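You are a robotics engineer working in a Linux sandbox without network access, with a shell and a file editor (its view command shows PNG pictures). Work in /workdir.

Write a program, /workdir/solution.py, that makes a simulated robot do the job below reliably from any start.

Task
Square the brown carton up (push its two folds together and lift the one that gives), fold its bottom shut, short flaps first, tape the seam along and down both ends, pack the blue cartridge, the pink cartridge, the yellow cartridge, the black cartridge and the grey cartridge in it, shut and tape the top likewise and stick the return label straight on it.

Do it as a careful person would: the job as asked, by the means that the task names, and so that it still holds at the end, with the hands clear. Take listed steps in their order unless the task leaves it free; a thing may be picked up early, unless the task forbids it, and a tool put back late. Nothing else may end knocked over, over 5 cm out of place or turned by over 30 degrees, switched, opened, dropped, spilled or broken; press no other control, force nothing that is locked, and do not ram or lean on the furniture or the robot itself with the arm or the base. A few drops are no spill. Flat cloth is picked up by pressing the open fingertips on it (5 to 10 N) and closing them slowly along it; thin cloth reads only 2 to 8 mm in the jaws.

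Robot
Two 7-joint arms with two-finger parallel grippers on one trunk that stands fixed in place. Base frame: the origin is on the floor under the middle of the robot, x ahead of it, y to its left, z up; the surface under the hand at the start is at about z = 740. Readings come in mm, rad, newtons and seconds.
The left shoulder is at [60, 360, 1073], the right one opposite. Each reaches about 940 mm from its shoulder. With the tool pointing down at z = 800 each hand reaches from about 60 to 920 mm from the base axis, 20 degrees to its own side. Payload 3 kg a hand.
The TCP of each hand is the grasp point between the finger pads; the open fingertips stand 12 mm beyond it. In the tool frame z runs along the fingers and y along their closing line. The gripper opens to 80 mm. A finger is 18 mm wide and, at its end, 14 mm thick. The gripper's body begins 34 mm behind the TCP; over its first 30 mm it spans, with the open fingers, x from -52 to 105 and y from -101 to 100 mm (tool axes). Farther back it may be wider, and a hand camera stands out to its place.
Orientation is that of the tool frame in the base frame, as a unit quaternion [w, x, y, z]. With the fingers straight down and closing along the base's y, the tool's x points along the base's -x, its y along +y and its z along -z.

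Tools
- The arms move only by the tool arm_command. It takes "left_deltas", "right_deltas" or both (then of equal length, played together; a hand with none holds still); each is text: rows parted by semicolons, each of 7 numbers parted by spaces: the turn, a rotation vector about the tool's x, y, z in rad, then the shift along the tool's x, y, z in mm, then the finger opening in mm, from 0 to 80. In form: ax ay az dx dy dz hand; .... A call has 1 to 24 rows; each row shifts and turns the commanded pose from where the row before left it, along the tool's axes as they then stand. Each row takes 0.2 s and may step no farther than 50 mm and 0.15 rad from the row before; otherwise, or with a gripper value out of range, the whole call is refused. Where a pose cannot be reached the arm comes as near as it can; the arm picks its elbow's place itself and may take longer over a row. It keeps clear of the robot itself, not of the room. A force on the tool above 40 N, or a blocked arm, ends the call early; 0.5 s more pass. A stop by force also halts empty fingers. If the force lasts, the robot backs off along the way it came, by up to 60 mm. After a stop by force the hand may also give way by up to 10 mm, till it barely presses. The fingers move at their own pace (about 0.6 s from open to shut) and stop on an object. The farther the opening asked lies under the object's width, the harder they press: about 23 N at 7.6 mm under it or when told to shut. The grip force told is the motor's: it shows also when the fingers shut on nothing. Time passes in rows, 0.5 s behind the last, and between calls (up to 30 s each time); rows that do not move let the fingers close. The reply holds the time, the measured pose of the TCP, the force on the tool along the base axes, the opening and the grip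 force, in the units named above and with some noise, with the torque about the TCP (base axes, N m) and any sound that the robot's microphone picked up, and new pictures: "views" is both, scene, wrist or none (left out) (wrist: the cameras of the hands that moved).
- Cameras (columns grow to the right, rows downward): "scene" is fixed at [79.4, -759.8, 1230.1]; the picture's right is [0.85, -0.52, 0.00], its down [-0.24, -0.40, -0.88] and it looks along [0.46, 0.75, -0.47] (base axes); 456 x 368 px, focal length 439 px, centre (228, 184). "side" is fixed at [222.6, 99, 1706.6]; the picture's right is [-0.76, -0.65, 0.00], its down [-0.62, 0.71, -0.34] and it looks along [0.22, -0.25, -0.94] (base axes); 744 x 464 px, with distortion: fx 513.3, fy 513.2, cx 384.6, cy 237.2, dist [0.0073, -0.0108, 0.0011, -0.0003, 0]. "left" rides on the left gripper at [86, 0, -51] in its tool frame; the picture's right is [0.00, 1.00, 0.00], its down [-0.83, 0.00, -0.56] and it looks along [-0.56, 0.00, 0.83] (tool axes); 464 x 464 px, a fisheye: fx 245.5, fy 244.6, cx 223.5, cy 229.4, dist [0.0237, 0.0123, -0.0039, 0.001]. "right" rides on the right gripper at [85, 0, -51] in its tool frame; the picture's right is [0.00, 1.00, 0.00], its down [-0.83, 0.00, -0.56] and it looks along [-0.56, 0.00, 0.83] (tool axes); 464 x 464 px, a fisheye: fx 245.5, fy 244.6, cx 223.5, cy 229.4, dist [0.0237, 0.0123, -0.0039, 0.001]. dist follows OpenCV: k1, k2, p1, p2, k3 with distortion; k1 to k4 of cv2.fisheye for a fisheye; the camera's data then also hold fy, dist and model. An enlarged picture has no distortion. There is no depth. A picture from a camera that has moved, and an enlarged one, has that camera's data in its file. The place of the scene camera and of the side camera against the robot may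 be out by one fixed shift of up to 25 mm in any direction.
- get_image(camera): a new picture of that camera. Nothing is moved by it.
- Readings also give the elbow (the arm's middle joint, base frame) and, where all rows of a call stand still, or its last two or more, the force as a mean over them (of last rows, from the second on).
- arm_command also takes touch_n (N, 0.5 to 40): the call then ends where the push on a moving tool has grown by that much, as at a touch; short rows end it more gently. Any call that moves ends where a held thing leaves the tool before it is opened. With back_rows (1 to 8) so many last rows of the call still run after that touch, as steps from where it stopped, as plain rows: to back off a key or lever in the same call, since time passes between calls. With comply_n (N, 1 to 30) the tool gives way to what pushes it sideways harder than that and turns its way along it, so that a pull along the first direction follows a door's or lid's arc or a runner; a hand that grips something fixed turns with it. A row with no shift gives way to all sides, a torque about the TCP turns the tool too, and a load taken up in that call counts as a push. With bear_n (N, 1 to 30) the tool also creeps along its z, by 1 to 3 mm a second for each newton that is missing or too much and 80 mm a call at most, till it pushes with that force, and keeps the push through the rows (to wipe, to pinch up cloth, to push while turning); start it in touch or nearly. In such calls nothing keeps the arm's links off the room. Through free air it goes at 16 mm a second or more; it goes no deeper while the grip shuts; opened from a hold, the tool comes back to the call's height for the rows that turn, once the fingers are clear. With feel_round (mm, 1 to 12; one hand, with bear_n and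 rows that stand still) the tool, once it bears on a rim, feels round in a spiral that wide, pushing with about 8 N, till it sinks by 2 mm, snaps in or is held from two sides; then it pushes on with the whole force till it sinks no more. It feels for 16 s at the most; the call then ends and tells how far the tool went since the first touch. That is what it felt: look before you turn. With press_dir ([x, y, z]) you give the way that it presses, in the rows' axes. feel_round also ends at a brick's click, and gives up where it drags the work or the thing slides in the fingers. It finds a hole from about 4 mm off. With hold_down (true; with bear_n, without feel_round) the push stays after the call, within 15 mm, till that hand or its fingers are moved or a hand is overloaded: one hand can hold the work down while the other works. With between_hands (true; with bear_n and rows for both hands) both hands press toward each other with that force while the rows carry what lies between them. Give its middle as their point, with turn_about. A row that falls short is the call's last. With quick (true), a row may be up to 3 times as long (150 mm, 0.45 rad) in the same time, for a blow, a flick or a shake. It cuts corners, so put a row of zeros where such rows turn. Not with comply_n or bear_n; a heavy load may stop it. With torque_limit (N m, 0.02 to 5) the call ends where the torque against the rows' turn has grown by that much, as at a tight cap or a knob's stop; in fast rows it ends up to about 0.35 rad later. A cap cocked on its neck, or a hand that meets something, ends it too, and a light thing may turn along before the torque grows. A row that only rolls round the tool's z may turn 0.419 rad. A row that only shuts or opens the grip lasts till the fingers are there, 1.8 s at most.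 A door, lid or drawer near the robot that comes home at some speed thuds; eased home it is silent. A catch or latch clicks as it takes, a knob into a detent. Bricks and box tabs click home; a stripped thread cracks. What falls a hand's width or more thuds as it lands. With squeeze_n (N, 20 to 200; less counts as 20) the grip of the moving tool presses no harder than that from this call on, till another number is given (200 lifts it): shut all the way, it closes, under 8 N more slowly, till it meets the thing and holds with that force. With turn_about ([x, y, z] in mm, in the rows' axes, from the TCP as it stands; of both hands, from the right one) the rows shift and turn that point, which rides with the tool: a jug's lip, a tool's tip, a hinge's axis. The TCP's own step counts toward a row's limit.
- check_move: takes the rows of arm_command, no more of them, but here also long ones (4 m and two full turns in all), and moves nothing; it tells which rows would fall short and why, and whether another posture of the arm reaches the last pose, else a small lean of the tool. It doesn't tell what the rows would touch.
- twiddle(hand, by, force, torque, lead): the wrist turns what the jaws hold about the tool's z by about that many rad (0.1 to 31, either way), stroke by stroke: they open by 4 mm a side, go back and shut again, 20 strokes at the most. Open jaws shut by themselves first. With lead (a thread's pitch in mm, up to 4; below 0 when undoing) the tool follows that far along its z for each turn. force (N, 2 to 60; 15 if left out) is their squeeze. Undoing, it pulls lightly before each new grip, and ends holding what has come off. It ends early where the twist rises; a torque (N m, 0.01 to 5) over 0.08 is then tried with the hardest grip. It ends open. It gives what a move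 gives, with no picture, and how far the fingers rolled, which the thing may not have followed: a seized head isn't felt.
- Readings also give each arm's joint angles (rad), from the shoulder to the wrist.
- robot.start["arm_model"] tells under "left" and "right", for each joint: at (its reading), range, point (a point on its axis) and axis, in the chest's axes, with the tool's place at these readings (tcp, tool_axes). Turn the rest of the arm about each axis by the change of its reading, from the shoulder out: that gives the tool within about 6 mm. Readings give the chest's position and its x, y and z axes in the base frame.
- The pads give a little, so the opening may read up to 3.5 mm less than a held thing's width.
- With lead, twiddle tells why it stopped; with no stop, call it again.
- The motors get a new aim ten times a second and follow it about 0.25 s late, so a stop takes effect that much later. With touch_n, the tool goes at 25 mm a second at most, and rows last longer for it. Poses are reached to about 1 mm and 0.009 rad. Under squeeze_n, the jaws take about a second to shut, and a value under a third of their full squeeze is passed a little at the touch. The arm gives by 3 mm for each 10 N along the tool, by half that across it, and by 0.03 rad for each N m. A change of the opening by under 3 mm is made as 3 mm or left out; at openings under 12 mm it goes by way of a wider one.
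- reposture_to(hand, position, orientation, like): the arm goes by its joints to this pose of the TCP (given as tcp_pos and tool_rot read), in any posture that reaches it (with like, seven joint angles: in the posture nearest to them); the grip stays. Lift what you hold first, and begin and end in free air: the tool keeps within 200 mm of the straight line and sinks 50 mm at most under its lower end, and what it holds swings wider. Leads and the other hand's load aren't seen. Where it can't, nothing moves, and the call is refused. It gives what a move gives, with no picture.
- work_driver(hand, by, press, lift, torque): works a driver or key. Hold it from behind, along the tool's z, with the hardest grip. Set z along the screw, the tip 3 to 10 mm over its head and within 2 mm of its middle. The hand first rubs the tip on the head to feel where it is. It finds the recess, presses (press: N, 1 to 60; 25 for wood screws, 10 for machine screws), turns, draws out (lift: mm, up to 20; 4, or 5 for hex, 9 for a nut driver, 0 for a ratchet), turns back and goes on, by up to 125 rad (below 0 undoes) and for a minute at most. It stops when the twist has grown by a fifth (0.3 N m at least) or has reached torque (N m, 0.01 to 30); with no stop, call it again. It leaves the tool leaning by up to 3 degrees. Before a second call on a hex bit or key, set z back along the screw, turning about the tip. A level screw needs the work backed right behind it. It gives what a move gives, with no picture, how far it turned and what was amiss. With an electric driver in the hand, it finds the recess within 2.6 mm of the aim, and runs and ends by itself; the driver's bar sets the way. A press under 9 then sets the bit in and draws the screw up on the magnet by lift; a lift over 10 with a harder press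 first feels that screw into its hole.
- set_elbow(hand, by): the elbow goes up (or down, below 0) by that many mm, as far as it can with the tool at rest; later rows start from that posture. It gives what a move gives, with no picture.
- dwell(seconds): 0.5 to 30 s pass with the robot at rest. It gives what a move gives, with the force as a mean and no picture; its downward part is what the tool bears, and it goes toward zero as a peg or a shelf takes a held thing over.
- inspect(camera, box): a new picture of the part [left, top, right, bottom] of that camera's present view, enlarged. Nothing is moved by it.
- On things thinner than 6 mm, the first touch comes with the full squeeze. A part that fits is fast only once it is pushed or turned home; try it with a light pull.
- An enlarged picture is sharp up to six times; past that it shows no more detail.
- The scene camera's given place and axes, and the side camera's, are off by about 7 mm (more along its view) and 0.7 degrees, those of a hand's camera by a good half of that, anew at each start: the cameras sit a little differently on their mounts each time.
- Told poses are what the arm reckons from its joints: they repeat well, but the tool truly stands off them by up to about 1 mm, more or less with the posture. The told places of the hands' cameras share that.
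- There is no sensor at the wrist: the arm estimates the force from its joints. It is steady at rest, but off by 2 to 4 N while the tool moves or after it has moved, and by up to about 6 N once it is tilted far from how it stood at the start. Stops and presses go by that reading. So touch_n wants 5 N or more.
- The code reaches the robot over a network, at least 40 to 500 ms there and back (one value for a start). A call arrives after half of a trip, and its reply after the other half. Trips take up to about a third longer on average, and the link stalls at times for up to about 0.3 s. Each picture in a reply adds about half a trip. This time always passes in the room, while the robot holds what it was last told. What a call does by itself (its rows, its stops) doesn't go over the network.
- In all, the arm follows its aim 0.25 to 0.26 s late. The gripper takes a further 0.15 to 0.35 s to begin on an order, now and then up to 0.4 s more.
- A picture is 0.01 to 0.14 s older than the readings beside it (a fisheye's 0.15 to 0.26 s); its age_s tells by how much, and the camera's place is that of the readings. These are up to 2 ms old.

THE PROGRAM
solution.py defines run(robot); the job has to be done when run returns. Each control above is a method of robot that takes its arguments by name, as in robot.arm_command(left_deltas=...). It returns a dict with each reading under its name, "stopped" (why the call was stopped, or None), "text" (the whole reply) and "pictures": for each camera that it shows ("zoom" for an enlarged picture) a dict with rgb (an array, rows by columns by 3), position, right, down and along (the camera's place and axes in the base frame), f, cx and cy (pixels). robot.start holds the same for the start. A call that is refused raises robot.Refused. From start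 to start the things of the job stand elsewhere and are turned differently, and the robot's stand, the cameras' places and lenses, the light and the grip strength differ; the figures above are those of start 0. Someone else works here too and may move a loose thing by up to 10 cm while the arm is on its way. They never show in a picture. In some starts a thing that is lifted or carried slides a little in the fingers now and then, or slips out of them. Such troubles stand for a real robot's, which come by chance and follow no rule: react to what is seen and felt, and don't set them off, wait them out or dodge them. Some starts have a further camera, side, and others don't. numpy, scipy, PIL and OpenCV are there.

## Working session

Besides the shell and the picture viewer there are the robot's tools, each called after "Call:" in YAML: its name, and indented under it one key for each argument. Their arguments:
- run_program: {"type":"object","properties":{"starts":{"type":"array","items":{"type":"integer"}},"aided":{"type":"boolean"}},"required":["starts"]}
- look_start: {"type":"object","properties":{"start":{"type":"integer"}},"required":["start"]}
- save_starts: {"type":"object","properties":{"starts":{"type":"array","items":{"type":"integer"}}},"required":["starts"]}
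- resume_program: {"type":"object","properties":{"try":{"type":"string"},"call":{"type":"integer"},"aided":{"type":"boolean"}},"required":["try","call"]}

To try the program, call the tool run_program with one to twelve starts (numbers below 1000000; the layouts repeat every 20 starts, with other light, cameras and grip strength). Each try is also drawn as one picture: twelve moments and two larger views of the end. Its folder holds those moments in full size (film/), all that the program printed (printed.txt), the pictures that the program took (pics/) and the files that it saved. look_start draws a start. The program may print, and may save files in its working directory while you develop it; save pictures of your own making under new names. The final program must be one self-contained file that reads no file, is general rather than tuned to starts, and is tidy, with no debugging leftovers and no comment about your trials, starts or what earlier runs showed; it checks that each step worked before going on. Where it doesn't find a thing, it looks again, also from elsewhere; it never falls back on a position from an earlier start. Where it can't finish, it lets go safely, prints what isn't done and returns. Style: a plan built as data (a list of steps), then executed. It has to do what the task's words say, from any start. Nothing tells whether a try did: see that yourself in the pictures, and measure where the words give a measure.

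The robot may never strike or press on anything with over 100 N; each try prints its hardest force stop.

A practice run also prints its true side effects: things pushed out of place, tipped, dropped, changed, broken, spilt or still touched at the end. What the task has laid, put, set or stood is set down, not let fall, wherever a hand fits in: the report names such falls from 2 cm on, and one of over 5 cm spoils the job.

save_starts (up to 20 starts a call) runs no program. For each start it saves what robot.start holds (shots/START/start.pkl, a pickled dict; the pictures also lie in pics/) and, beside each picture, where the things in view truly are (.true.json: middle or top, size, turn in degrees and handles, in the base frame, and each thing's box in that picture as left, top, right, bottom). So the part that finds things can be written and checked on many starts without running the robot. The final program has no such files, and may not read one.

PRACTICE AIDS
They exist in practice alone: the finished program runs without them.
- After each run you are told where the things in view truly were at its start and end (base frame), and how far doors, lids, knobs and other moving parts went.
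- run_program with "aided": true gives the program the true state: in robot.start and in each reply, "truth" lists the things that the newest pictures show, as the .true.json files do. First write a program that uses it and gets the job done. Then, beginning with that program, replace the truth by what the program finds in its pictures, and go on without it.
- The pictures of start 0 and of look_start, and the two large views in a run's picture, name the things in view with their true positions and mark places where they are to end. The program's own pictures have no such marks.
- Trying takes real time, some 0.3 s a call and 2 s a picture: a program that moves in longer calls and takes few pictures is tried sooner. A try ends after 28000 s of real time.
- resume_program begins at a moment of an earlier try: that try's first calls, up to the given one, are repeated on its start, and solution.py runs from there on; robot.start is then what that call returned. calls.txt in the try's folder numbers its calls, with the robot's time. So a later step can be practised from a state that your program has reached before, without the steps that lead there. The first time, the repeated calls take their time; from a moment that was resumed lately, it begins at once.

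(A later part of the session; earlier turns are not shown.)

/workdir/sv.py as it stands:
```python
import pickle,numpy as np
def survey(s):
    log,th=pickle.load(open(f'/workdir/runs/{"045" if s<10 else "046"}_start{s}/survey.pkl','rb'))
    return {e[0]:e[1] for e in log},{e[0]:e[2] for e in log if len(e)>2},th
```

```bash
cd /workdir && cat src/e_job.py
```

```text
# ------------------------------------------------------------------ the job

class Job:
    """The steps of the job. Each looks before it acts and checks afterwards; each may be tried again."""

    def __init__(self, robot):
        self.arms = Arms(robot)
        self.eyes = Eyes(robot, self.arms)
        self.carton = None          # as it was seen last
        self.seen = None            # the arms' reading at that time
        self.hopes = []             # what it may have become since
        self.put_back = None        # how to get rid of what a hand holds
        self.gun_home = None        # where the gun was first taken from
        self.grasp = GUN_GRASP      # the right hand in the gun's frame
        self.filled = 0.0

    def look(self):
        if self.seen is not self.arms.reading:
            self.carton = self.eyes.carton([*self.hopes, self.carton])
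            self.seen, self.hopes = self.arms.reading, []
        return self.carton

    def let_go(self):
        """Set down what is held and take both hands up and away."""
        arms = self.arms
        put_back, self.put_back = self.put_back, None
        if put_back:
            put_back()
        for hand in HANDS:
            if arms.aim[hand].grip < 12:
                arms.grip(hand, arms.width(hand) + 14)
        arms.rise(*HANDS)
        arms.park(*HANDS)

    def part_hands(self):
        left, right = (self.arms.aim[hand] for hand in HANDS)
        apart = 22 * unit((left.p - right.p) * [1, 1, 0])
        self.arms.move(left=left.moved(apart), right=right.moved(-apart), step=6, slack=30)

    def find_gun(self, guess):
        return self.eyes.find('tape gun', 'right', guess,
                              lambda gun: gun_lying(gun, GUN_GRASP, 170).opened(80), match_gun)

    def find_cartridge(self, colour, guess):
        return self.eyes.find(colour + ' cartridge', self.packer, guess,
                              lambda place: cartridge_pinch(place).moved(Z * 110).opened(80),
                              lambda view, spot: match_cartridge(colour, view, spot))

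    def survey(self):
        views = self.eyes.survey()
        flat = Carton(Place(550, -250, -90), None, 1, 0, 0, 0, 0)
        middle = rough_place(views['right'][1::2], brown, lambda place: flat.centred(place).shape(),
                             flat.place, TABLE + 8, 420, range(-180, 0, 6))
        self.carton = flat.centred(middle)
        self.feeder = rough_place(views['left'], navy, feeder_shape, Place(550, 200, 0), TABLE + 50, 320,
                                  range(-45, 45, 6))
        self.cartridges = cartridges(views['left'][-1], Place(550, 50, 0), 320, 2, range(-180, 0, 6))
        row = [self.cartridges[colour] for colour in COLOURS if colour in self.cartridges]
        require(len(row) > 1, 'the cartridges are not to be seen')
        self.tray = Place(*np.median(row, 0))
        beside = Place(middle.x, middle.y - 330, 0)
        self.gun = match_gun(views['right'][-1], beside) or self.find_gun(beside)
        self.left_limit = min(place.y for place in row) - 58
        self.right_limit = max(self.gun.at(u, w)[1] + radius for u, w, radius in GUN_OUTLINE)
        edge = table_edge(views['right'][-1], middle)
        spot = max(edge.x + 135, 435), self.left_limit - 240
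        self.spot = Place(*spot, 0.6 * yaw_of(spot) - 90)
        self.packer = 'left' if self.spot.distance(Place(*self.arms.shoulder('left'))) < 750 else 'right'

    def centre_flat(self):
        arms, flat = self.arms, self.look().middle
        goal = Place(self.spot.x, (self.left_limit + self.right_limit) / 2 + 5, -90)
        self.hopes = [self.carton.centred(goal)]
        way = [pressing_flat(flat.toward(goal, share), -2.5) for share in np.linspace(0, 1, 6)]
        arms.approach(**by_hand([pressing_flat(flat, 15), *way]))
        arms.move(**way[0], step=4, hold=2)
        arms.move(**by_hand(way[1:]), step=15, swing=0.05)
        arms.move(**pressing_flat(goal, 60))
        require(self.look().middle.near(goal, 12, 6), 'the flat carton did not slide along')

    def square(self):
        arms, flat = self.arms, self.look().place.shifted(WIDTH / 2)
        if self.carton.shear > 15:
            return
        self.hopes = [self.carton._replace(shear=30).centred(flat)]
        squeezes = {2: 23, 7: 23, 12: 20, 20: 14, 30: 10, 40: 7, 50: 6, 60: 5, 70: 5, 80: 5}
        opening = [between_folds(flat, angle, squeeze) for angle, squeeze in squeezes.items()]
        arms.approach(**by_hand([between_folds(flat, 2, -13), *opening]))
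        self.put_back = self.part_hands
        arms.move(**opening[0], step=3, hold=2)
        arms.move(**opening[1], step=2, hold=1)
        arms.move(**by_hand(opening[2:]), step=6, hold=2)
        arms.move(**by_hand([between_folds(flat, angle, 0) for angle in (70, 60, 50, 40, 32, 25)]), step=10)
        self.put_back = None
        arms.move(**between_folds(flat, 25, -16))
        require(self.look().shear > 15, 'the fold did not give')

    def overfold(self):
        """Fold the walls well past square, since the card springs back."""
        arms, tube = self.arms, self.look()
        if tube.shear > 72:
            return

        def crease(angle):
            return fold_line(angle) - WIDTH * cos(angle)

        flat, low = tube.place.shifted(LENGTH / 2 - crease(tube.shear)), tube.shear - 5
        self.hopes = [tube._replace(place=flat.shifted(crease(85) + 10 - LENGTH / 2), shear=82)]
        rising = [{'left': backstop(flat, angle, 0), 'right': astride_fold(flat, crease(angle), angle, 0)}
                  for angle in sweep(low, 85, 8)]
        presses = {92: 4.5, 100: 5.5, 110: 6, 120: 4, 128: 2, 135: 0}
        over = [astride_fold(flat, crease(85), angle, press) for angle, press in presses.items()]
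        presses = {120: 1, 110: 3, 100: 4, 90: 4, 84: 1}
        back = [astride_fold(flat, crease(85) + 10, angle, press) for angle, press in presses.items()]
        start = {'left': backstop(flat, low, -10),
                 'right': astride_fold(flat, crease(low), low, 0, 45)}
        arms.approach(left=[start['left'].moved(Z * 40), rising[-1]['left']], right=[start['right'].moved(Z * 50), *over])
        arms.move(**start, step=10)
        arms.move(**by_hand(rising[:1] * 3))
        arms.move(**by_hand(rising), step=5, hold=1)
        arms.move(right=astride_fold(flat, crease(85), 85, 5), step=3, hold=1)
        arms.shift(flat.u * -12, 'left', step=4)
        arms.shift(flat.u * -110 + Z * 200, 'left')
        arms.move(right=over, step=5)
        arms.wait(4)
        arms.move(right=back, step=6, hold=2)
        arms.shift(Z * 15 + flat.u * 8, 'right', step=3)
        require(self.look().shear > 72, 'the walls sprang back')

    def stand_up(self):
        if self.look().rim:
            return
        self.slide_to(Place(self.spot.x, min(-210, self.left_limit - 140), -90))
        arms, tube = self.arms, self.carton
        goal = self.spot if self.packer == 'left' else tube.middle
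        self.hopes = [tube._replace(place=goal, rim=RIM_INVERTED)]
        pinch, way = standing_up(tube.place, tube.shear, goal, 'left', 20)
        ready = pinch.moved(-45 * pinch.R[:, 2]).opened(40)

        def set_down():
            arms.shift(Z * -40, 'left', step=3, touch=6)
            arms.grip('left', 30)
            arms.shift(-30 * arms.aim['left'].R[:, 2], 'left')

        arms.park('right')
        arms.approach(left=[ready, *way])
        self.put_back = set_down
        arms.move(left=pinch.opened(40), step=12)
        require(1.5 < arms.grip('left', 0) < 6, 'the flap is not between the fingers')
        arms.move(left=way, step=25, swing=0.1)
        self.put_back = None
        set_down()
        require(self.look().rim, 'the carton does not stand')

    def fold_short(self):
        self.slide_to(self.spot)
        arms, (box, rim, shear) = self.arms, self.carton[:3]
        self.hopes = [self.carton.with_flaps(short=88)]
        way = [on_short_flaps(box, rim, np.interp(angle, [30, 90], [shear, 90]), angle) for angle in sweep(0, 156, 8)]
        arms.approach(**by_hand([on_short_flaps(box, rim, shear, 0, gap=20), *way]))
        arms.move(**by_hand(way), step=8)
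        arms.wait(6)
        arms.move(**by_hand(way[:7:-1]), step=12)
        carton = self.look()
        require(min(carton.left, carton.right) > 40, 'a short flap stands up again')

    def fold_long(self):
        self.slide_to(self.spot)
        arms, carton = self.arms, self.carton
        box, rim, start = carton.place, carton.rim, min(carton.near, carton.far)
        self.hopes = [carton.with_flaps(long=38)]
        way = [on_long_flaps(box, rim, angle) for angle in sweep(start, 99, 8)]
        arms.approach(**by_hand([on_long_flaps(box, rim, start, gap=15), *way]))
        arms.move(**by_hand(way), step=7)
        arms.wait(10)
        arms.move(**by_hand([on_long_flaps(box, rim, angle) for angle in sweep(90, 15, 10)]), step=12)
        carton = self.look()
        require(min(carton.near, carton.far) > 22, 'a long flap stands up again')

    def taping_place(self):
        """Where the carton has to stand for the right arm to run the gun over it and down both ends."""
        place = self.spot._replace(y=np.clip(-330, self.right_limit + 140, self.left_limit - 140))
        offset = place.at() - self.arms.shoulder('right')
        swing = np.interp(np.hypot(*offset[:2]), [370, 430, 480, 530, 580], [125, 116, 107, 85, 65])
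        return place._replace(yaw=yaw_of(offset) + swing - 270)

    def slide_to(self, goal):
        """Slide and turn the carton on the table between both hands, unless it is there already."""
        arms, carton = self.arms, self.look()
        if carton.middle.near(goal, 22, 7):
            return
        self.hopes = [carton.centred(goal)]
        height = carton.rim - 26 if carton.rim else TABLE + CARD + 0.8 * WIDTH * sin(carton.shear)
        offset = 0 if carton.rim else 0.3 * WIDTH * cos(carton.shear)
        places = [carton.middle.toward(goal, share).shifted(offset) for share in np.linspace(0, 1, 9)]
        flaps = {True: min(carton.left, carton.right), False: min(carton.near, carton.far)}
        tilts = {ends: 42 if carton.rim and angle < 25 else 15 for ends, angle in flaps.items()
                 if ends or carton.rim and angle > 25}
        ways = {ends: [squeezing(place, height, -2.5, ends, tilt) for place in places] for ends, tilt in tilts.items()}
        ends = min(ways, key=lambda ends: arms.strain(**by_hand(ways[ends][::4])))
        arms.approach(**by_hand([squeezing(places[0], height, 18, ends, tilts[ends]), *ways[ends]]))
        self.put_back = self.part_hands
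        arms.move(**ways[ends][0], step=5, hold=2)
        arms.move(**by_hand(ways[ends]), step=20, swing=0.1, hold=2)
        self.put_back = None
        arms.move(**squeezing(places[-1], height, 20, ends, tilts[ends]), step=6)
        require(self.look().middle.near(goal, 22, 7), 'the carton did not slide along')

    def take_gun(self):
        arms = self.arms
        self.slide_to(self.taping_place())
        arms.park('left')
        self.gun, self.grasp = self.find_gun(self.gun), GUN_GRASP
        self.gun_home = self.gun_home or self.gun
        grasp = gun_lying(self.gun, GUN_GRASP).opened(45)
        arms.move(right=grasp.moved(Z * 50))
        require(not arms.move(right=grasp, step=5, touch=8), 'the fingers met the gun on their way down')
        require(17 < arms.grip('right', 0) < 26, 'the handle is not between the fingers')
        self.put_back = self.lay_gun_down
        arms.shift(Z * 30, 'right', step=8)
        arms.rise('right')
        require(self.gun_sits_well(), 'the gun has slipped')

    def gun_sits_well(self):
        """Note how the gun has turned between the fingers, and tell whether it can still be worked."""
        droop = np.clip(gun_droop(self.eyes.view('right'), self.arms.pose('right')), -10, 22)
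        self.grasp = self.grasp._replace(R=leaning(-X, droop, -X))
        return 17 < self.arms.width('right') < 26 and -10 < droop < 14

    def tape(self):
        """Shut the long flaps and tape them together, then run the tape up one end, along and down the other."""
        arms, carton = self.arms, self.carton
        box, rim, start = carton.place, carton.rim, min(carton.near, carton.far, 74)
        self.hopes = [carton.with_flaps(short=90, long=90)]

        def poses(stations):
            return [gun_working(box, rim, self.grasp, *station) for station in stations]

        def run(*stations, step, swing=0.14):
            arms.move(right=poses(stations), step=step, swing=swing, hold=2)
            require(17 < arms.width('right') < 27, 'the gun has turned in the fingers')

        def bear_on_seam(hanging):
            for height in range(19, 0, -3):
                run((-104, height, 5), step=3)
                push = arms.force('right')[2] - hanging
                if push > 7:
                    self.grasp = self.grasp.moved(-X * (height - 10 + (push - 11) / 3))
                    return
            raise Trouble('the roller does not meet the seam')

        def along_and_down():
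            run((-104, 10, 5), (106, 10, 5), step=8)
            run((106, 22, 5), (END + 6, 22, 65), (END + 6, -6, 65), step=10)
            run((END - 4, -12, 65), step=3)
            run((END - 4, -38, 65), step=3)
            run((END + 4, -50, 65), (END + 4, -50, 35), step=4, swing=0.08)
            run((END + 40, -50, 35), (END + 40, 90, 10), (60, 130, 0), step=15)

        up = -12, 0, 20         # banked toward the robot, the wrist keeps clear of what stands behind the carton
        holding = [holding_down(box, rim, angle) for angle in sweep(start, 90, 8)]
        arms.approach(left=[holding[0].moved(Z * 15), *holding])
        arms.move(left=holding + [holding[-1].moved(Z * -9)], step=4, hold=2)
        arms.bring(rim + 330, right=poses([(0, 130, 0), (-END - 15, 60, *up), (-END, -35, *up), (-104, 10, 5),
                                           (106, 22, 5), (END + 6, 22, 65), (END - 4, -38, 65)]))
        require(self.gun_sits_well(), 'the gun has slipped')
        shutting = [(-104, 12 + FLAP * cos(angle), 5, WIDTH / 2 + 4 - FLAP * sin(angle)) for angle in sweep(start, 82, 8)]
        run((-104, shutting[0][1] + 20, *shutting[0][2:]), step=20)
        hanging = arms.force('right')[2]
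        run(*shutting, step=5)
        bear_on_seam(hanging)
        along_and_down()
        require(self.gun_sits_well(), 'the gun has slipped')
        run((-END - 15, 90, *up), (-END - 12, -35, *up), step=20)
        run((-END + 8, -35, *up), step=3)
        run((-END + 8, -13, *up), step=3)
        run((-END - 6, -4, *up), (-END - 6, 35, *up), (-104, 35, 5), (-104, 25, 5), step=5)
        bear_on_seam(arms.force('right')[2])
        along_and_down()

    def lay_gun_down(self):
        """Lay the gun in its place, or farther out if something is in the way."""
        arms, high = self.arms, self.carton.rim + 330
        arms.rise('right', height=high)
        arms.shift(Z * 50, 'left', step=10, slack=50)
        if arms.width('right') < 10:
            return
        for aside in (0, 55):
            self.gun = self.gun_home._replace(y=self.gun_home.y - aside)
            arms.bring(high, right=[gun_lying(self.gun, self.grasp)])
            arms.park('left')
            self.gun_sits_well()
            lying = gun_lying(self.gun, self.grasp)
            arms.move(right=arms.within_reach('right', lying.raised(SAFE)))
            if not arms.move(right=lying.moved(Z * 25), step=25, touch=8):
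                break
        arms.move(right=lying.moved(Z * -10), step=3, touch=6)
        arms.grip('right', 45)
        arms.shift(Z * 50, 'right', step=15)

    def return_gun(self):
        self.lay_gun_down()
        self.put_back = None
        self.gun = self.find_gun(self.gun)
        require(self.gun.near(self.gun_home, 30, 15), 'the gun does not lie in its place')

    def check_tape(self):
        self.slide_to(self.spot)
        arms, carton = self.arms, self.carton
        require(min(carton.near, carton.far) > 70, 'the tape does not hold the flaps')
        views = self.eyes.look(**{hand: looking(carton.place.shifted(yaw=90 + 90 * side), 300, carton.rim - TABLE + 190)
                                  for hand, side in SIDE.items()})
        self.seen = arms.reading
        bare = [name for name, contrast in tape_contrasts(views, carton.place, carton.rim).items() if contrast < 0.25]
        require(not bare, 'there is no tape on ' + ', '.join(bare))

    def flip(self):
        arms, box, goal = self.arms, self.look().place, self.spot
        if self.carton.rim == RIM_UPRIGHT:
            return
        self.hopes = [Carton(goal, RIM_UPRIGHT, 90, 0, 0, 0, 0)]
        low, high, down = RIM_INVERTED + CARD - 62, TABLE + 195, TABLE + 62
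        options = []
        for roll in (180, -180):
            way = [rolling(box, np.interp(pitch, [0, 45], [high, low + 25]), -3, pitch, 0) for pitch in (45, 30, 15, 0)]
            way += [rolling(box.toward(goal, share), high, -3, 0, roll * share) for share in np.linspace(0, 1, 13)[1:]]
            way += [rolling(goal, np.interp(pitch, [-25, 0], [down + 25, high]), -3, pitch, roll) for pitch in (-12, -25)]
            options.append((arms.strain(**by_hand(way[::2])), roll, way))
        _, roll, way = min(options, key=lambda option: option[0])
        start = rolling(box, low, -3, 45, 0)

        def turn_back():
            done = np.argmax([np.trace(pair['left'].R.T @ arms.aim['left'].R) for pair in way])
            arms.move(**by_hand([*way[done::-1], start]), step=10, slack=30)
            self.part_hands()

        arms.approach(**by_hand([rolling(box, low, 18, 45, 0), *way]))
        self.put_back = turn_back
        arms.move(**start, step=5, hold=2)
        arms.move(**by_hand(way), step=20, swing=0.12, hold=2, slack=15)
        self.put_back = self.part_hands
        arms.move(**rolling(goal, down, -3, -25, roll), step=4, hold=2)
        self.put_back = None
        arms.move(**by_hand([rolling(goal, down + rise, gap, -25, roll) for rise, gap in ((0, 5), (25, 25))]), step=6)
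        arms.rise(*HANDS)
        require(self.look().rim == RIM_UPRIGHT, 'the carton does not stand on its bottom')

    def spread(self):
        self.slide_to(self.spot)
        arms, carton = self.arms, self.carton
        box, rim, start = carton.place, carton.rim, max(carton.near, carton.far)
        self.hopes = [carton.with_flaps(long=-82)]
        way = [inside_long_flaps(box, rim, angle) for angle in sweep(start, -140, 8)]
        arms.approach(**by_hand([inside_long_flaps(box, rim, start, gap=18), *way]))
        arms.move(**by_hand(way), step=8)
        arms.wait(6)
        arms.move(**by_hand([inside_long_flaps(box, rim, angle) for angle in sweep(-132, -60, 8)]), step=12)
        carton = self.look()
        require(max(carton.near, carton.far) < -70, 'a long flap stands up again')

    def pack(self, colour, entry, slot):
        arms, box, hand = self.arms, self.look().place, self.packer
        arms.park(*set(HANDS) - {hand})
        self.cartridges[colour] = self.find_cartridge(colour, self.cartridges.get(colour, self.tray))
        pinch = cartridge_pinch(self.cartridges[colour])

        def put_back():
            if arms.width(hand) > 10:
                arms.approach(**{hand: [pinch.moved(Z * 30).opened(0)]})
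                arms.move(**{hand: pinch.opened(0)}, step=4, touch=6)

        arms.move(**{hand: pinch.moved(Z * 40)})
        require(not arms.move(**{hand: pinch}, step=5, touch=8), 'the fingers met something on their way down')
        require(20 < arms.grip(hand, 0) < 27, 'the cartridge is not between the fingers')
        self.put_back = put_back
        arms.shift(Z * 50, hand, step=12)
        arms.approach(**{hand: [in_carton(box, hand, entry, 50), in_carton(box, hand, slot)]})
        arms.move(**{hand: in_carton(box, hand, entry, 2)}, step=8)
        arms.move(**{hand: [in_carton(box, hand, slot, 2), in_carton(box, hand, slot)]}, step=5, hold=1)
        require(arms.width(hand) > 20, 'the cartridge has slipped')
        self.put_back = None
        arms.grip(hand, 33)
        arms.move(**{hand: in_carton(box, hand, slot / 2, 60, 33)}, step=15)
        view = self.eyes.look(**{hand: in_carton(box, hand, 0, 200, 80).moved(-SIDE[hand] * box.u * 70)})[hand]
        before, self.filled = self.filled, contents([view], box)

    def stick_label(self):
        arms, spot = self.arms, self.look().place.shifted(w=-44)
        arms.park('right')
        label = self.eyes.find('label', 'left', self.feeder.shifted(-33), lambda place: looking(place, 125, 275),
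                               match_label)
        pinch = [label_pinch(label, *way) for way in ((19, 22, 40), (0, 0, 40), (-2, 3, 25), (-3, 7, 12), (-3, 13, 0))]
        arms.approach(TABLE + 260, left=pinch)
        arms.move(left=pinch[1], step=8, hold=1)
        arms.move(left=pinch[2:], hold=5)
        arms.move(left=[label_pinch(label, -10, 42, 0), label_pinch(label, -30, 107, 0)], step=5, hold=2)
        arc = [laying(spot, np.sqrt(92 ** 2 - lift ** 2) - 50, lift) for lift in (72, 62, 50, 40, 30, 20, 12)]
        arms.approach(TABLE + 260, left=[laying(spot, 20, 95), *arc])
        arms.move(left=arc, step=5, hold=2)
        arms.approach(TABLE + 260, right=[dabbing(spot, 30, 20), dabbing(spot, -48, 0)])
        arms.move(right=dabbing(spot, 30, -4), step=4, hold=2)
        arms.move(left=laying(spot, 42, 14, 8), step=2, hold=5)
        arms.move(left=[laying(spot, 60, 14, 8), laying(spot, 80, 40, 8)], step=3, hold=2)
        arms.move(left=laying(spot, 160, 200, 8))
        arms.shift(Z * 12, 'right')
        for grip, rows in ((10, (36, 14, -8, -30, -50)), (40, (-50, -30, -8, 14, 36))):
            arms.move(right=[dabbing(spot, u, lift, grip) for u in rows for lift in (8, -4, -4, -4, 8)], step=8)
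        arms.park('left')
        view = self.eyes.look(right=looking(spot.shifted(yaw=105), 30, 330))['right']
        label = match_label(view, spot, RIM_UPRIGHT + CARD)
        require(label and label.near(spot, 25, 8), 'the label does not lie straight on the carton')

    def finish(self):
        self.arms.park(*HANDS)


Step = namedtuple('Step', 'name action arguments back', defaults=((), 0))   # back: steps to redo if it fails


def shutting(part):
    return [Step('fold the short %s flaps' % part, Job.fold_short),
            Step('fold the long %s flaps' % part, Job.fold_long, back=1),
            Step('take the tape gun for the %s' % part, Job.take_gun),
            Step('tape the %s' % part, Job.tape, back=1),
            Step('put the tape gun back after the %s' % part, Job.return_gun, back=2),
            Step('check the tape on the %s' % part, Job.check_tape, back=3)]


PLAN = [
    Step('find the things', Job.survey),
    Step('slide the flat carton clear', Job.centre_flat),
    Step('push the folds together and open the carton', Job.square),
    Step('square the carton', Job.overfold, back=1),
    Step('stand the carton bottom up', Job.stand_up, back=2),
    *shutting('bottom'),
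    Step('turn the carton over', Job.flip),
    Step('spread the long top flaps', Job.spread),
    Step('pack the blue cartridge', Job.pack, ('blue', 30, 30)),
    Step('pack the pink cartridge', Job.pack, ('pink', -1, 32)),
    Step('pack the yellow cartridge', Job.pack, ('yellow', -30, -30)),
    Step('pack the black cartridge', Job.pack, ('black', 1, -32)),
    Step('pack the grey cartridge', Job.pack, ('grey', 0, 0)),
    *shutting('top'),
    Step('stick the label on', Job.stick_label),
    Step('take the hands clear', Job.finish),
]
```

```bash
cd /workdir; cat build.py mock.py lg.sh rl.py
```

```text
#!/usr/bin/env python3
"""build.py [from=RUN:STEP] [last=N] [v=1] [f=maxfails] [quiet=0] [x=extra.py] | final"""
import sys,glob,base64,pickle,zlib
a=dict((x.split('=')+['1'])[:2] for x in sys.argv[1:])
rd=lambda n:open('/workdir/src/'+n+'.py').read()
s=''.join(rd(n).rstrip('\n')+'\n\n\n' for n in['a_base','b_arms','c_eyes','d_poses','e_job'])+rd('f_run').lstrip('\n')
if 'final' not in a:
    dev={k:int(a[k]) for k in('last','v','f','quiet') if k in a}
    if 'from' in a:
        r,st=a['from'].split(':'); d=sorted(glob.glob('/workdir/runs/'+r+'*'))[0]; b=open(f'{d}/state_{st}.bin','rb').read()
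        dev.update(first=int(st.rstrip('abcdefgh')),state=base64.b64encode(b).decode()); print('resume',d.split('/')[-1],pickle.loads(zlib.decompress(b))[0])
    s+='\nDEV=%r\n'%dev+rd('z_dev')+(open(a['x']).read() if 'x' in a else '')
if 'chunk' in a: s=s.replace('len(rows[hand]), 24)','len(rows[hand]), %s)'%a['chunk']).replace('[i:i + 24]','[i:i + %s]'%a['chunk'])
open('/workdir/solution.py','w').write(s); compile(s,'s','exec')
"""kinematic dry run: python3 mock.py 0 3 5"""
import sys,os,time
os.environ['OMP_NUM_THREADS']='1'
import off,pickle,numpy as np
from off import spheres,gap,own,K,ARM
from o2 import HP,boxdist
from sv import survey
exec(''.join(open('/workdir/src/%s.py'%n).read()+'\n' for n in('a_base','b_arms','c_eyes','d_poses','e_job','f_run')))
np.set_printoptions(precision=2,suppress=True,linewidth=200)
JOB0=sum(open('/workdir/src/%s.py'%n).read().count('\n')+1 for n in('a_base','b_arms','c_eyes','d_poses'))
def layout(s):
    f='/workdir/v/layout%d.pkl'%s
    if not os.path.exists(f):
        P,poses,th=survey(s); M=pickle.load(open('/workdir/mounts.pkl','rb')); W=white_of(View(P['v2']['right'])); V=[View(P[v]['right'],80,M[s]['right'],W) for v in('v0','v1','v2','v3')]
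        c=th['brown carton']; F=Place(*c['centre'][:2],c['yaw']).shifted(75)
        g=rough_place(V,green,gun_shape,Place(550,-600,0),784,350,range(-180,180,8))
        pickle.dump((th,tuple(g),tuple(table_edge(V[2],F))),open(f,'wb'))
    return pickle.load(open(f,'rb'))
GUNPTS=np.array([(-61,0,30,14),(0,0,30,14),(60,0,30,14),(223,-32,29,22),(180,-10,29,22)]+[(120+27*cos(a),24+27*sin(a),29,25) for a in range(0,360,60)],float)
class Mock:
    class Refused(Exception): pass
    def __init__(s,n):
        s.th,g,e=layout(n); s.gun,s.edge=Place(*g),Place(*e); s.q={h:np.array(ARM[h]['at'],float) for h in HANDS}; s.g={h:80 for h in HANDS}; s.notes={}; s.step=''; s.t=0; s.job=None
        s.cmd={h:s.fk(h) for h in HANDS}; s.start=dict(s.read(),arm_model=ARM); s.start['chest position']=[0,0,1073.]
        l=s.th.get('carton leaflet'); s.leaf=Place(*l['centre'][:2],l['yaw']+90) if l else Place(s.edge.x+510,-250,0)
        s.P=lambda n,dy=0:Place(*s.th[n]['centre'][:2],s.th[n]['yaw']+dy); s.left=list(COLOURS)
    def fk(s,h): p,R,_,_=K[h].forward(s.q[h][None]); return Pose(p[0],R[0],0)
    def read(s):
        r={'stopped':None}
        for h in HANDS:
            p=s.fk(h); w=s.g[h] or {'stand_up':3,'pack':23,'stick_label':0.3}.get(s.step.split(':')[-1],22)
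            r.update({h+'_tcp_pos':p.p,h+'_tool_rot':np.roll(Rotation.from_matrix(p.R).as_quat(),1),h+'_grip_width':w,h+'_wrist_force':np.array([0,0,11.*(h=='right' and 'tape' in s.step and (p.p[2]-s.job.carton.rim)<186+p.R[2,2]*0)]),h+'_joint angles':s.q[h]})
        return r
    def note(s,k,v,limit):
        if v<limit:
            if os.environ.get('DBG')==k: print(s.step,k,round(v),s.q['left'],s.q['right'],s.fk('left').p,s.fk('right').p)
            if k[:5] in('short','limit','carto'):
                import traceback; k+='@%d'%[f.lineno-JOB0 for f in traceback.extract_stack() if f.name==s.step.split(':')[1]][0]
            d=s.notes.setdefault(s.step,{}); d[k]=min(d.get(k,1e9),round(v))
    def check(s,hands):
        s.note('gap',gap(s.q['left'],s.q['right']),30)
        for h in hands:
            p=s.fk(h); P=HP@p.R.T+p.p; S=spheres(h,s.q[h],True); s.note('own'+h[0],own(h,s.q[h]),20)
            F=np.array([p.point(np.array([x,y*(s.g[h]/2+14),12.])) for x in(-9,9) for y in(-1,1)])
            B=np.r_[np.c_[P,np.zeros(len(P))],S[9:-6]]
            s.note('table'+h[0],(B[:,2]-B[:,3]).min()-740,8)
            if h=='right' and s.job.put_back==s.job.lay_gun_down:
                G=(GUNPTS[:,:3]-GUN_GRASP.p)@GUN_GRASP.R@p.R.T+p.p; B=np.r_[B,np.c_[G,GUNPTS[:,3]]]
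                s.note('butt',np.hypot(*(G[0]-K[h].points[0])[:2])-130,10)
                if 'return' in s.step or not isinstance(hands,dict): s.note('gun-box',boxdist(G,s.job.carton.place,(113,78),s.job.carton.rim+66)-25,20)
                L=spheres('left',s.q['left']); s.note('gun-left',(np.linalg.norm(G[:,None]-L[None,:,:3],axis=2)-L[None,:,3]-GUNPTS[:,3,None]).min(),15)
            elif 'gun' not in s.step:
                A=np.r_[B,np.c_[F,np.zeros(4)]]; d=A[:,:3]-s.gun.at(120,24); s.note('gun'+h[0],min((np.hypot(np.maximum(np.hypot(d[:,0],d[:,1])-52,0),np.maximum(d[:,2]-794,0))-A[:,3]).min(),boxdist(A[:,:3],s.gun,(62,10),784)),8)
            d=B[:,:3]-s.leaf.at(z=873); n=-s.leaf.u*0.81+Z*0.59; up=s.leaf.u*0.59+Z*0.81
            s.note('leaf'+h[0],(np.linalg.norm([np.maximum(d@n,0),np.maximum(abs(d@s.leaf.w)-210,0),np.maximum(d@up-165,0)],axis=0)-B[:,3]).min(),int(os.environ.get('LEAF',25)))
            if 'pack' in s.step and p.p[1]>s.job.carton.place.y+130:
                c=s.job.carton.place; d=B[:,:3]-c.at(-113,0,830); s.note('carton'+h[0],(np.linalg.norm([d@c.u,np.maximum(abs(d@c.w)-78,0),np.maximum(abs(d[:,2])-88,0)],axis=0)-B[:,3]).min(),18)
            A=np.r_[P,F] if 'label' not in s.step else P
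            s.note('feeder'+h[0],boxdist(A,s.P('label feeder'),(60,59),815),6)
            A=np.r_[P,F] if 'pack' not in s.step else P
            s.note('cartr'+h[0],min([boxdist(A,s.P(c+' cartridge'),(44,12),784) for c in s.left]+[99]),6)
    def arm_command(s,views=None,touch_n=None,**k):
        rows={h:[[float(v) for v in r.split()] for r in k[h+'_deltas'].split(';')] for h in HANDS if h+'_deltas' in k}
        for i in range(len(list(rows.values())[0])):
            s.t+=0.2
            for h in rows:
                r=rows[h][i]; c=s.cmd[h]; assert np.linalg.norm(r[:3])<0.15 and np.linalg.norm(r[3:6])<50
                s.cmd[h]=c=Pose(c.p+c.R@r[3:6],c.R@Rotation.from_rotvec(r[:3]).as_matrix(),0); s.g[h]=r[6]
                s.q[h]=K[h].solve(c,s.q[h][None],5)[0][0]; f=s.fk(h)
                if np.linalg.norm(f.p-c.p)>1: s.q[h]=K[h].solve(c,s.q[h][None],12)[0][0]; f=s.fk(h)
                s.note('short'+h[0],-np.linalg.norm(f.p-c.p),-2); m=np.r_[s.q[h]-K[h].low,K[h].high-s.q[h]]; s.note('limit'+h[0]+'%+d'%((m.argmin()%7+1)*(m.argmin()//7*2-1)),100*m.min(),6)
            if i%2==0: s.check(rows)
            if touch_n==6 and i==3: return dict(s.read(),stopped='as much as was asked')
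        s.t+=0.7; return s.read()
    def reposture_to(s,hand,position,orientation,like):
        pose=Pose(np.array(position),Rotation.from_quat(np.roll(orientation,-1)).as_matrix(),0); q,c=K[hand].solve(pose,np.array([like]),4); qs=np.linspace(s.q[hand],q[0],12)
        p=K[hand].forward(qs)[0]; d=p[-1]-p[0]; t=np.clip((p-p[0])@d/(d@d+1e-9),0,1); dev=np.linalg.norm(p-p[0]-t[:,None]*d,axis=1).max(); sink=min(p[0,2],p[-1,2])-p[:,2].min()
        g=[gap(x,s.q['right']) if hand=='left' else gap(s.q['left'],x) for x in qs]
        why='reach' if np.linalg.norm(p[-1]-pose.p)>2 else 'dev' if dev>200 else 'sink' if sink>50 else 'gap' if min(g[1:])<min(55,g[0]) else None
        if why: d=s.notes.setdefault(s.step,{}); k='no%s_%s'%(hand[0],why); d[k]=d.get(k,0)+1; raise s.Refused(why)
        for x in qs: s.q[hand]=x; s.check([hand])
        s.cmd[hand]=pose; s.t+=2.7; return s.read()
    def dwell(s,seconds): s.t+=seconds; return s.read()
def dry(n,first=0,last=99):
    r=Mock(n); G=globals(); job=r.job=Job(r)
    Eyes.view=lambda s,h:None
    def mc(views,guesses,spot):
        c=guesses[0]; P=np.concatenate(c.shape()); d=P-r.gun.at(120,24)
        r.note('box-gun',min((np.hypot(np.maximum(np.hypot(d[:,0],d[:,1])-52,0),np.maximum(d[:,2]-794,0))).min(),boxdist(P,r.gun,(62,10),784)),10)
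        r.note('box-tray',boxdist(P,Place(*np.mean([r.P(k+' cartridge') for k in COLOURS],0)),(57,150),784),5); r.note('box-edge',P[P[:,2]<748,0].min()-r.edge.x,0)
        return 0.8,c
    G.update(match_carton=mc,match_gun=lambda v,s:r.gun,contents=lambda *a:20.*(5-len(r.left)),tape_contrasts=lambda *a:{},gun_droop=lambda *a:float(os.environ.get('DROOP',1)),
      match_cartridge=lambda c,v,s:(c in r.left and r.left.remove(c),r.P(c+' cartridge').shifted(-2))[1],match_label=lambda v,s,z=815:r.P('return label',90) if z==815 else s,
      find_mounts=lambda *a:job.eyes.mounts,white_of=lambda v:1,table_edge=lambda *a:r.edge,cartridges=lambda *a:{c:r.P(c+' cartridge') for c in COLOURS},
      rough_place=lambda v,c,*a:r.P('brown carton').shifted(75) if c is brown else r.P('label feeder',90),View=lambda *a:None)
    Eyes.view=lambda s,h:type('V',(),{'picture':0})
    out=''
    for i,st in enumerate(PLAN[:last+1]):
        r.step='%d:%s'%(i,st.action.__name__)
        try: st.action(job,*st.arguments)
        except Trouble as e: out='FAIL %s %s'%(r.step,e); break
    print(n,'edge %d spot %d %d gap %d t%d'%(r.edge.x,*job.spot[:2],job.left_limit-job.right_limit,r.t),out,'\n    '+' | '.join(k.split(':')[0]+' '+' '.join('%s=%d'%x for x in v.items()) for k,v in ((k,{a:b for a,b in v.items() if not(a.endswith('_gap') and b<3 or a=='gun-left' and b>=15 or a=='tablel' and b>=7 or a=='box-edge' and b>-5)}) for k,v in r.notes.items()) if v),flush=True)
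if __name__=='__main__':
    a=[x for x in sys.argv[1:] if '=' not in x]; o=dict(x.split('=') for x in sys.argv[1:] if '=' in x)
    ns=[int(x) for x in a] or range(20)
    for n in ns: layout(n)
    import multiprocessing as mp
    with mp.Pool(2,maxtasksperchild=1) as p: p.starmap(dry,[(n,0,int(o.get('last',99))) for n in ns],1)
#!/bin/bash
# lg.sh RUN FROM TO [f]  : log between step headers; f keeps the force lines
f=$(ls -d runs/$1* | head -1)/printed.txt
sed -n "/^#$2 /,/^#$3 /p" $f | sed 's/ g[0-9.]*\( \|$\)/&/g; s/  */ /g; s/\[ /[/g; s/the force on the tool passed its limit at/LIMIT/; s/ (the readings are.*//' | cut -c1-150 | grep -v '^ *$' | if [ -z "$4" ]; then grep -v 'F\[' ; else cat; fi
"""load a run's vision log: L=load('078_start0'); each entry (name, views, args, result, truth)"""
import os,glob,json,pickle,re
os.environ['OMP_NUM_THREADS']='1'
from PIL import Image
exec(''.join(open('/workdir/src/%s.py'%n).read()+'\n' for n in('a_base','b_arms','c_eyes','d_poses')))
z=open('/workdir/src/z_dev.py').read(); exec(z[z.index('def plain'):z.index('def snapshot')]); exec(z[z.index('def carton_error'):z.index('def spy')])
np.set_printoptions(precision=2,suppress=True,linewidth=200)
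def pic(f):
    j=json.load(open(f[:-3]+'json')); p={k:(np.array(v) if isinstance(v,list) else v) for k,v in j.items()}; p['rgb']=np.array(Image.open(f).convert('RGB')); return p
def load(run):
    d=sorted(glob.glob('/workdir/runs/'+run+'*'))[0]; LOG,M,W=pickle.load(open(d+'/log.pkl','rb'))
    calls=[l.split() for l in open(d+'/calls.txt')]; ns=[int(c[0]) for c in calls if c[0].isdigit() and c[3] in('get_image','inspect')]
    fs=sorted(glob.glob(d+'/pics/*.png'),key=lambda f:int(os.path.basename(f).split('_')[0])); fs=[f for f in fs if not os.path.basename(f).startswith('000')]
    F=dict(zip(ns[::-1],fs[::-1])); out=[]
    for name,vs,args,r,t in map(rich,LOG):
        V=[]
        for n,o in vs:
            h='left' if 'left' in os.path.basename(F[n]) else 'right'; v=View(pic(F[n]),o,M[h],W[h]); v.hand=h; v.file=F[n]; V.append(v)
        out.append((name,V,args,r,t))
    return out
def show(ims,cols=4,f='/workdir/v/m.png'):
    ims=[np.uint8(np.clip(i if i.ndim==3 else np.dstack([i]*3),0,1)*255) for i in ims]; h=max(i.shape[0] for i in ims); w=max(i.shape[1] for i in ims)
    c=np.zeros((h*-(-len(ims)//cols),w*cols,3),np.uint8)
    for k,i in enumerate(ims): c[k//cols*h:k//cols*h+i.shape[0],k%cols*w:k%cols*w+i.shape[1]]=i
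    Image.fromarray(c).save(f)
```

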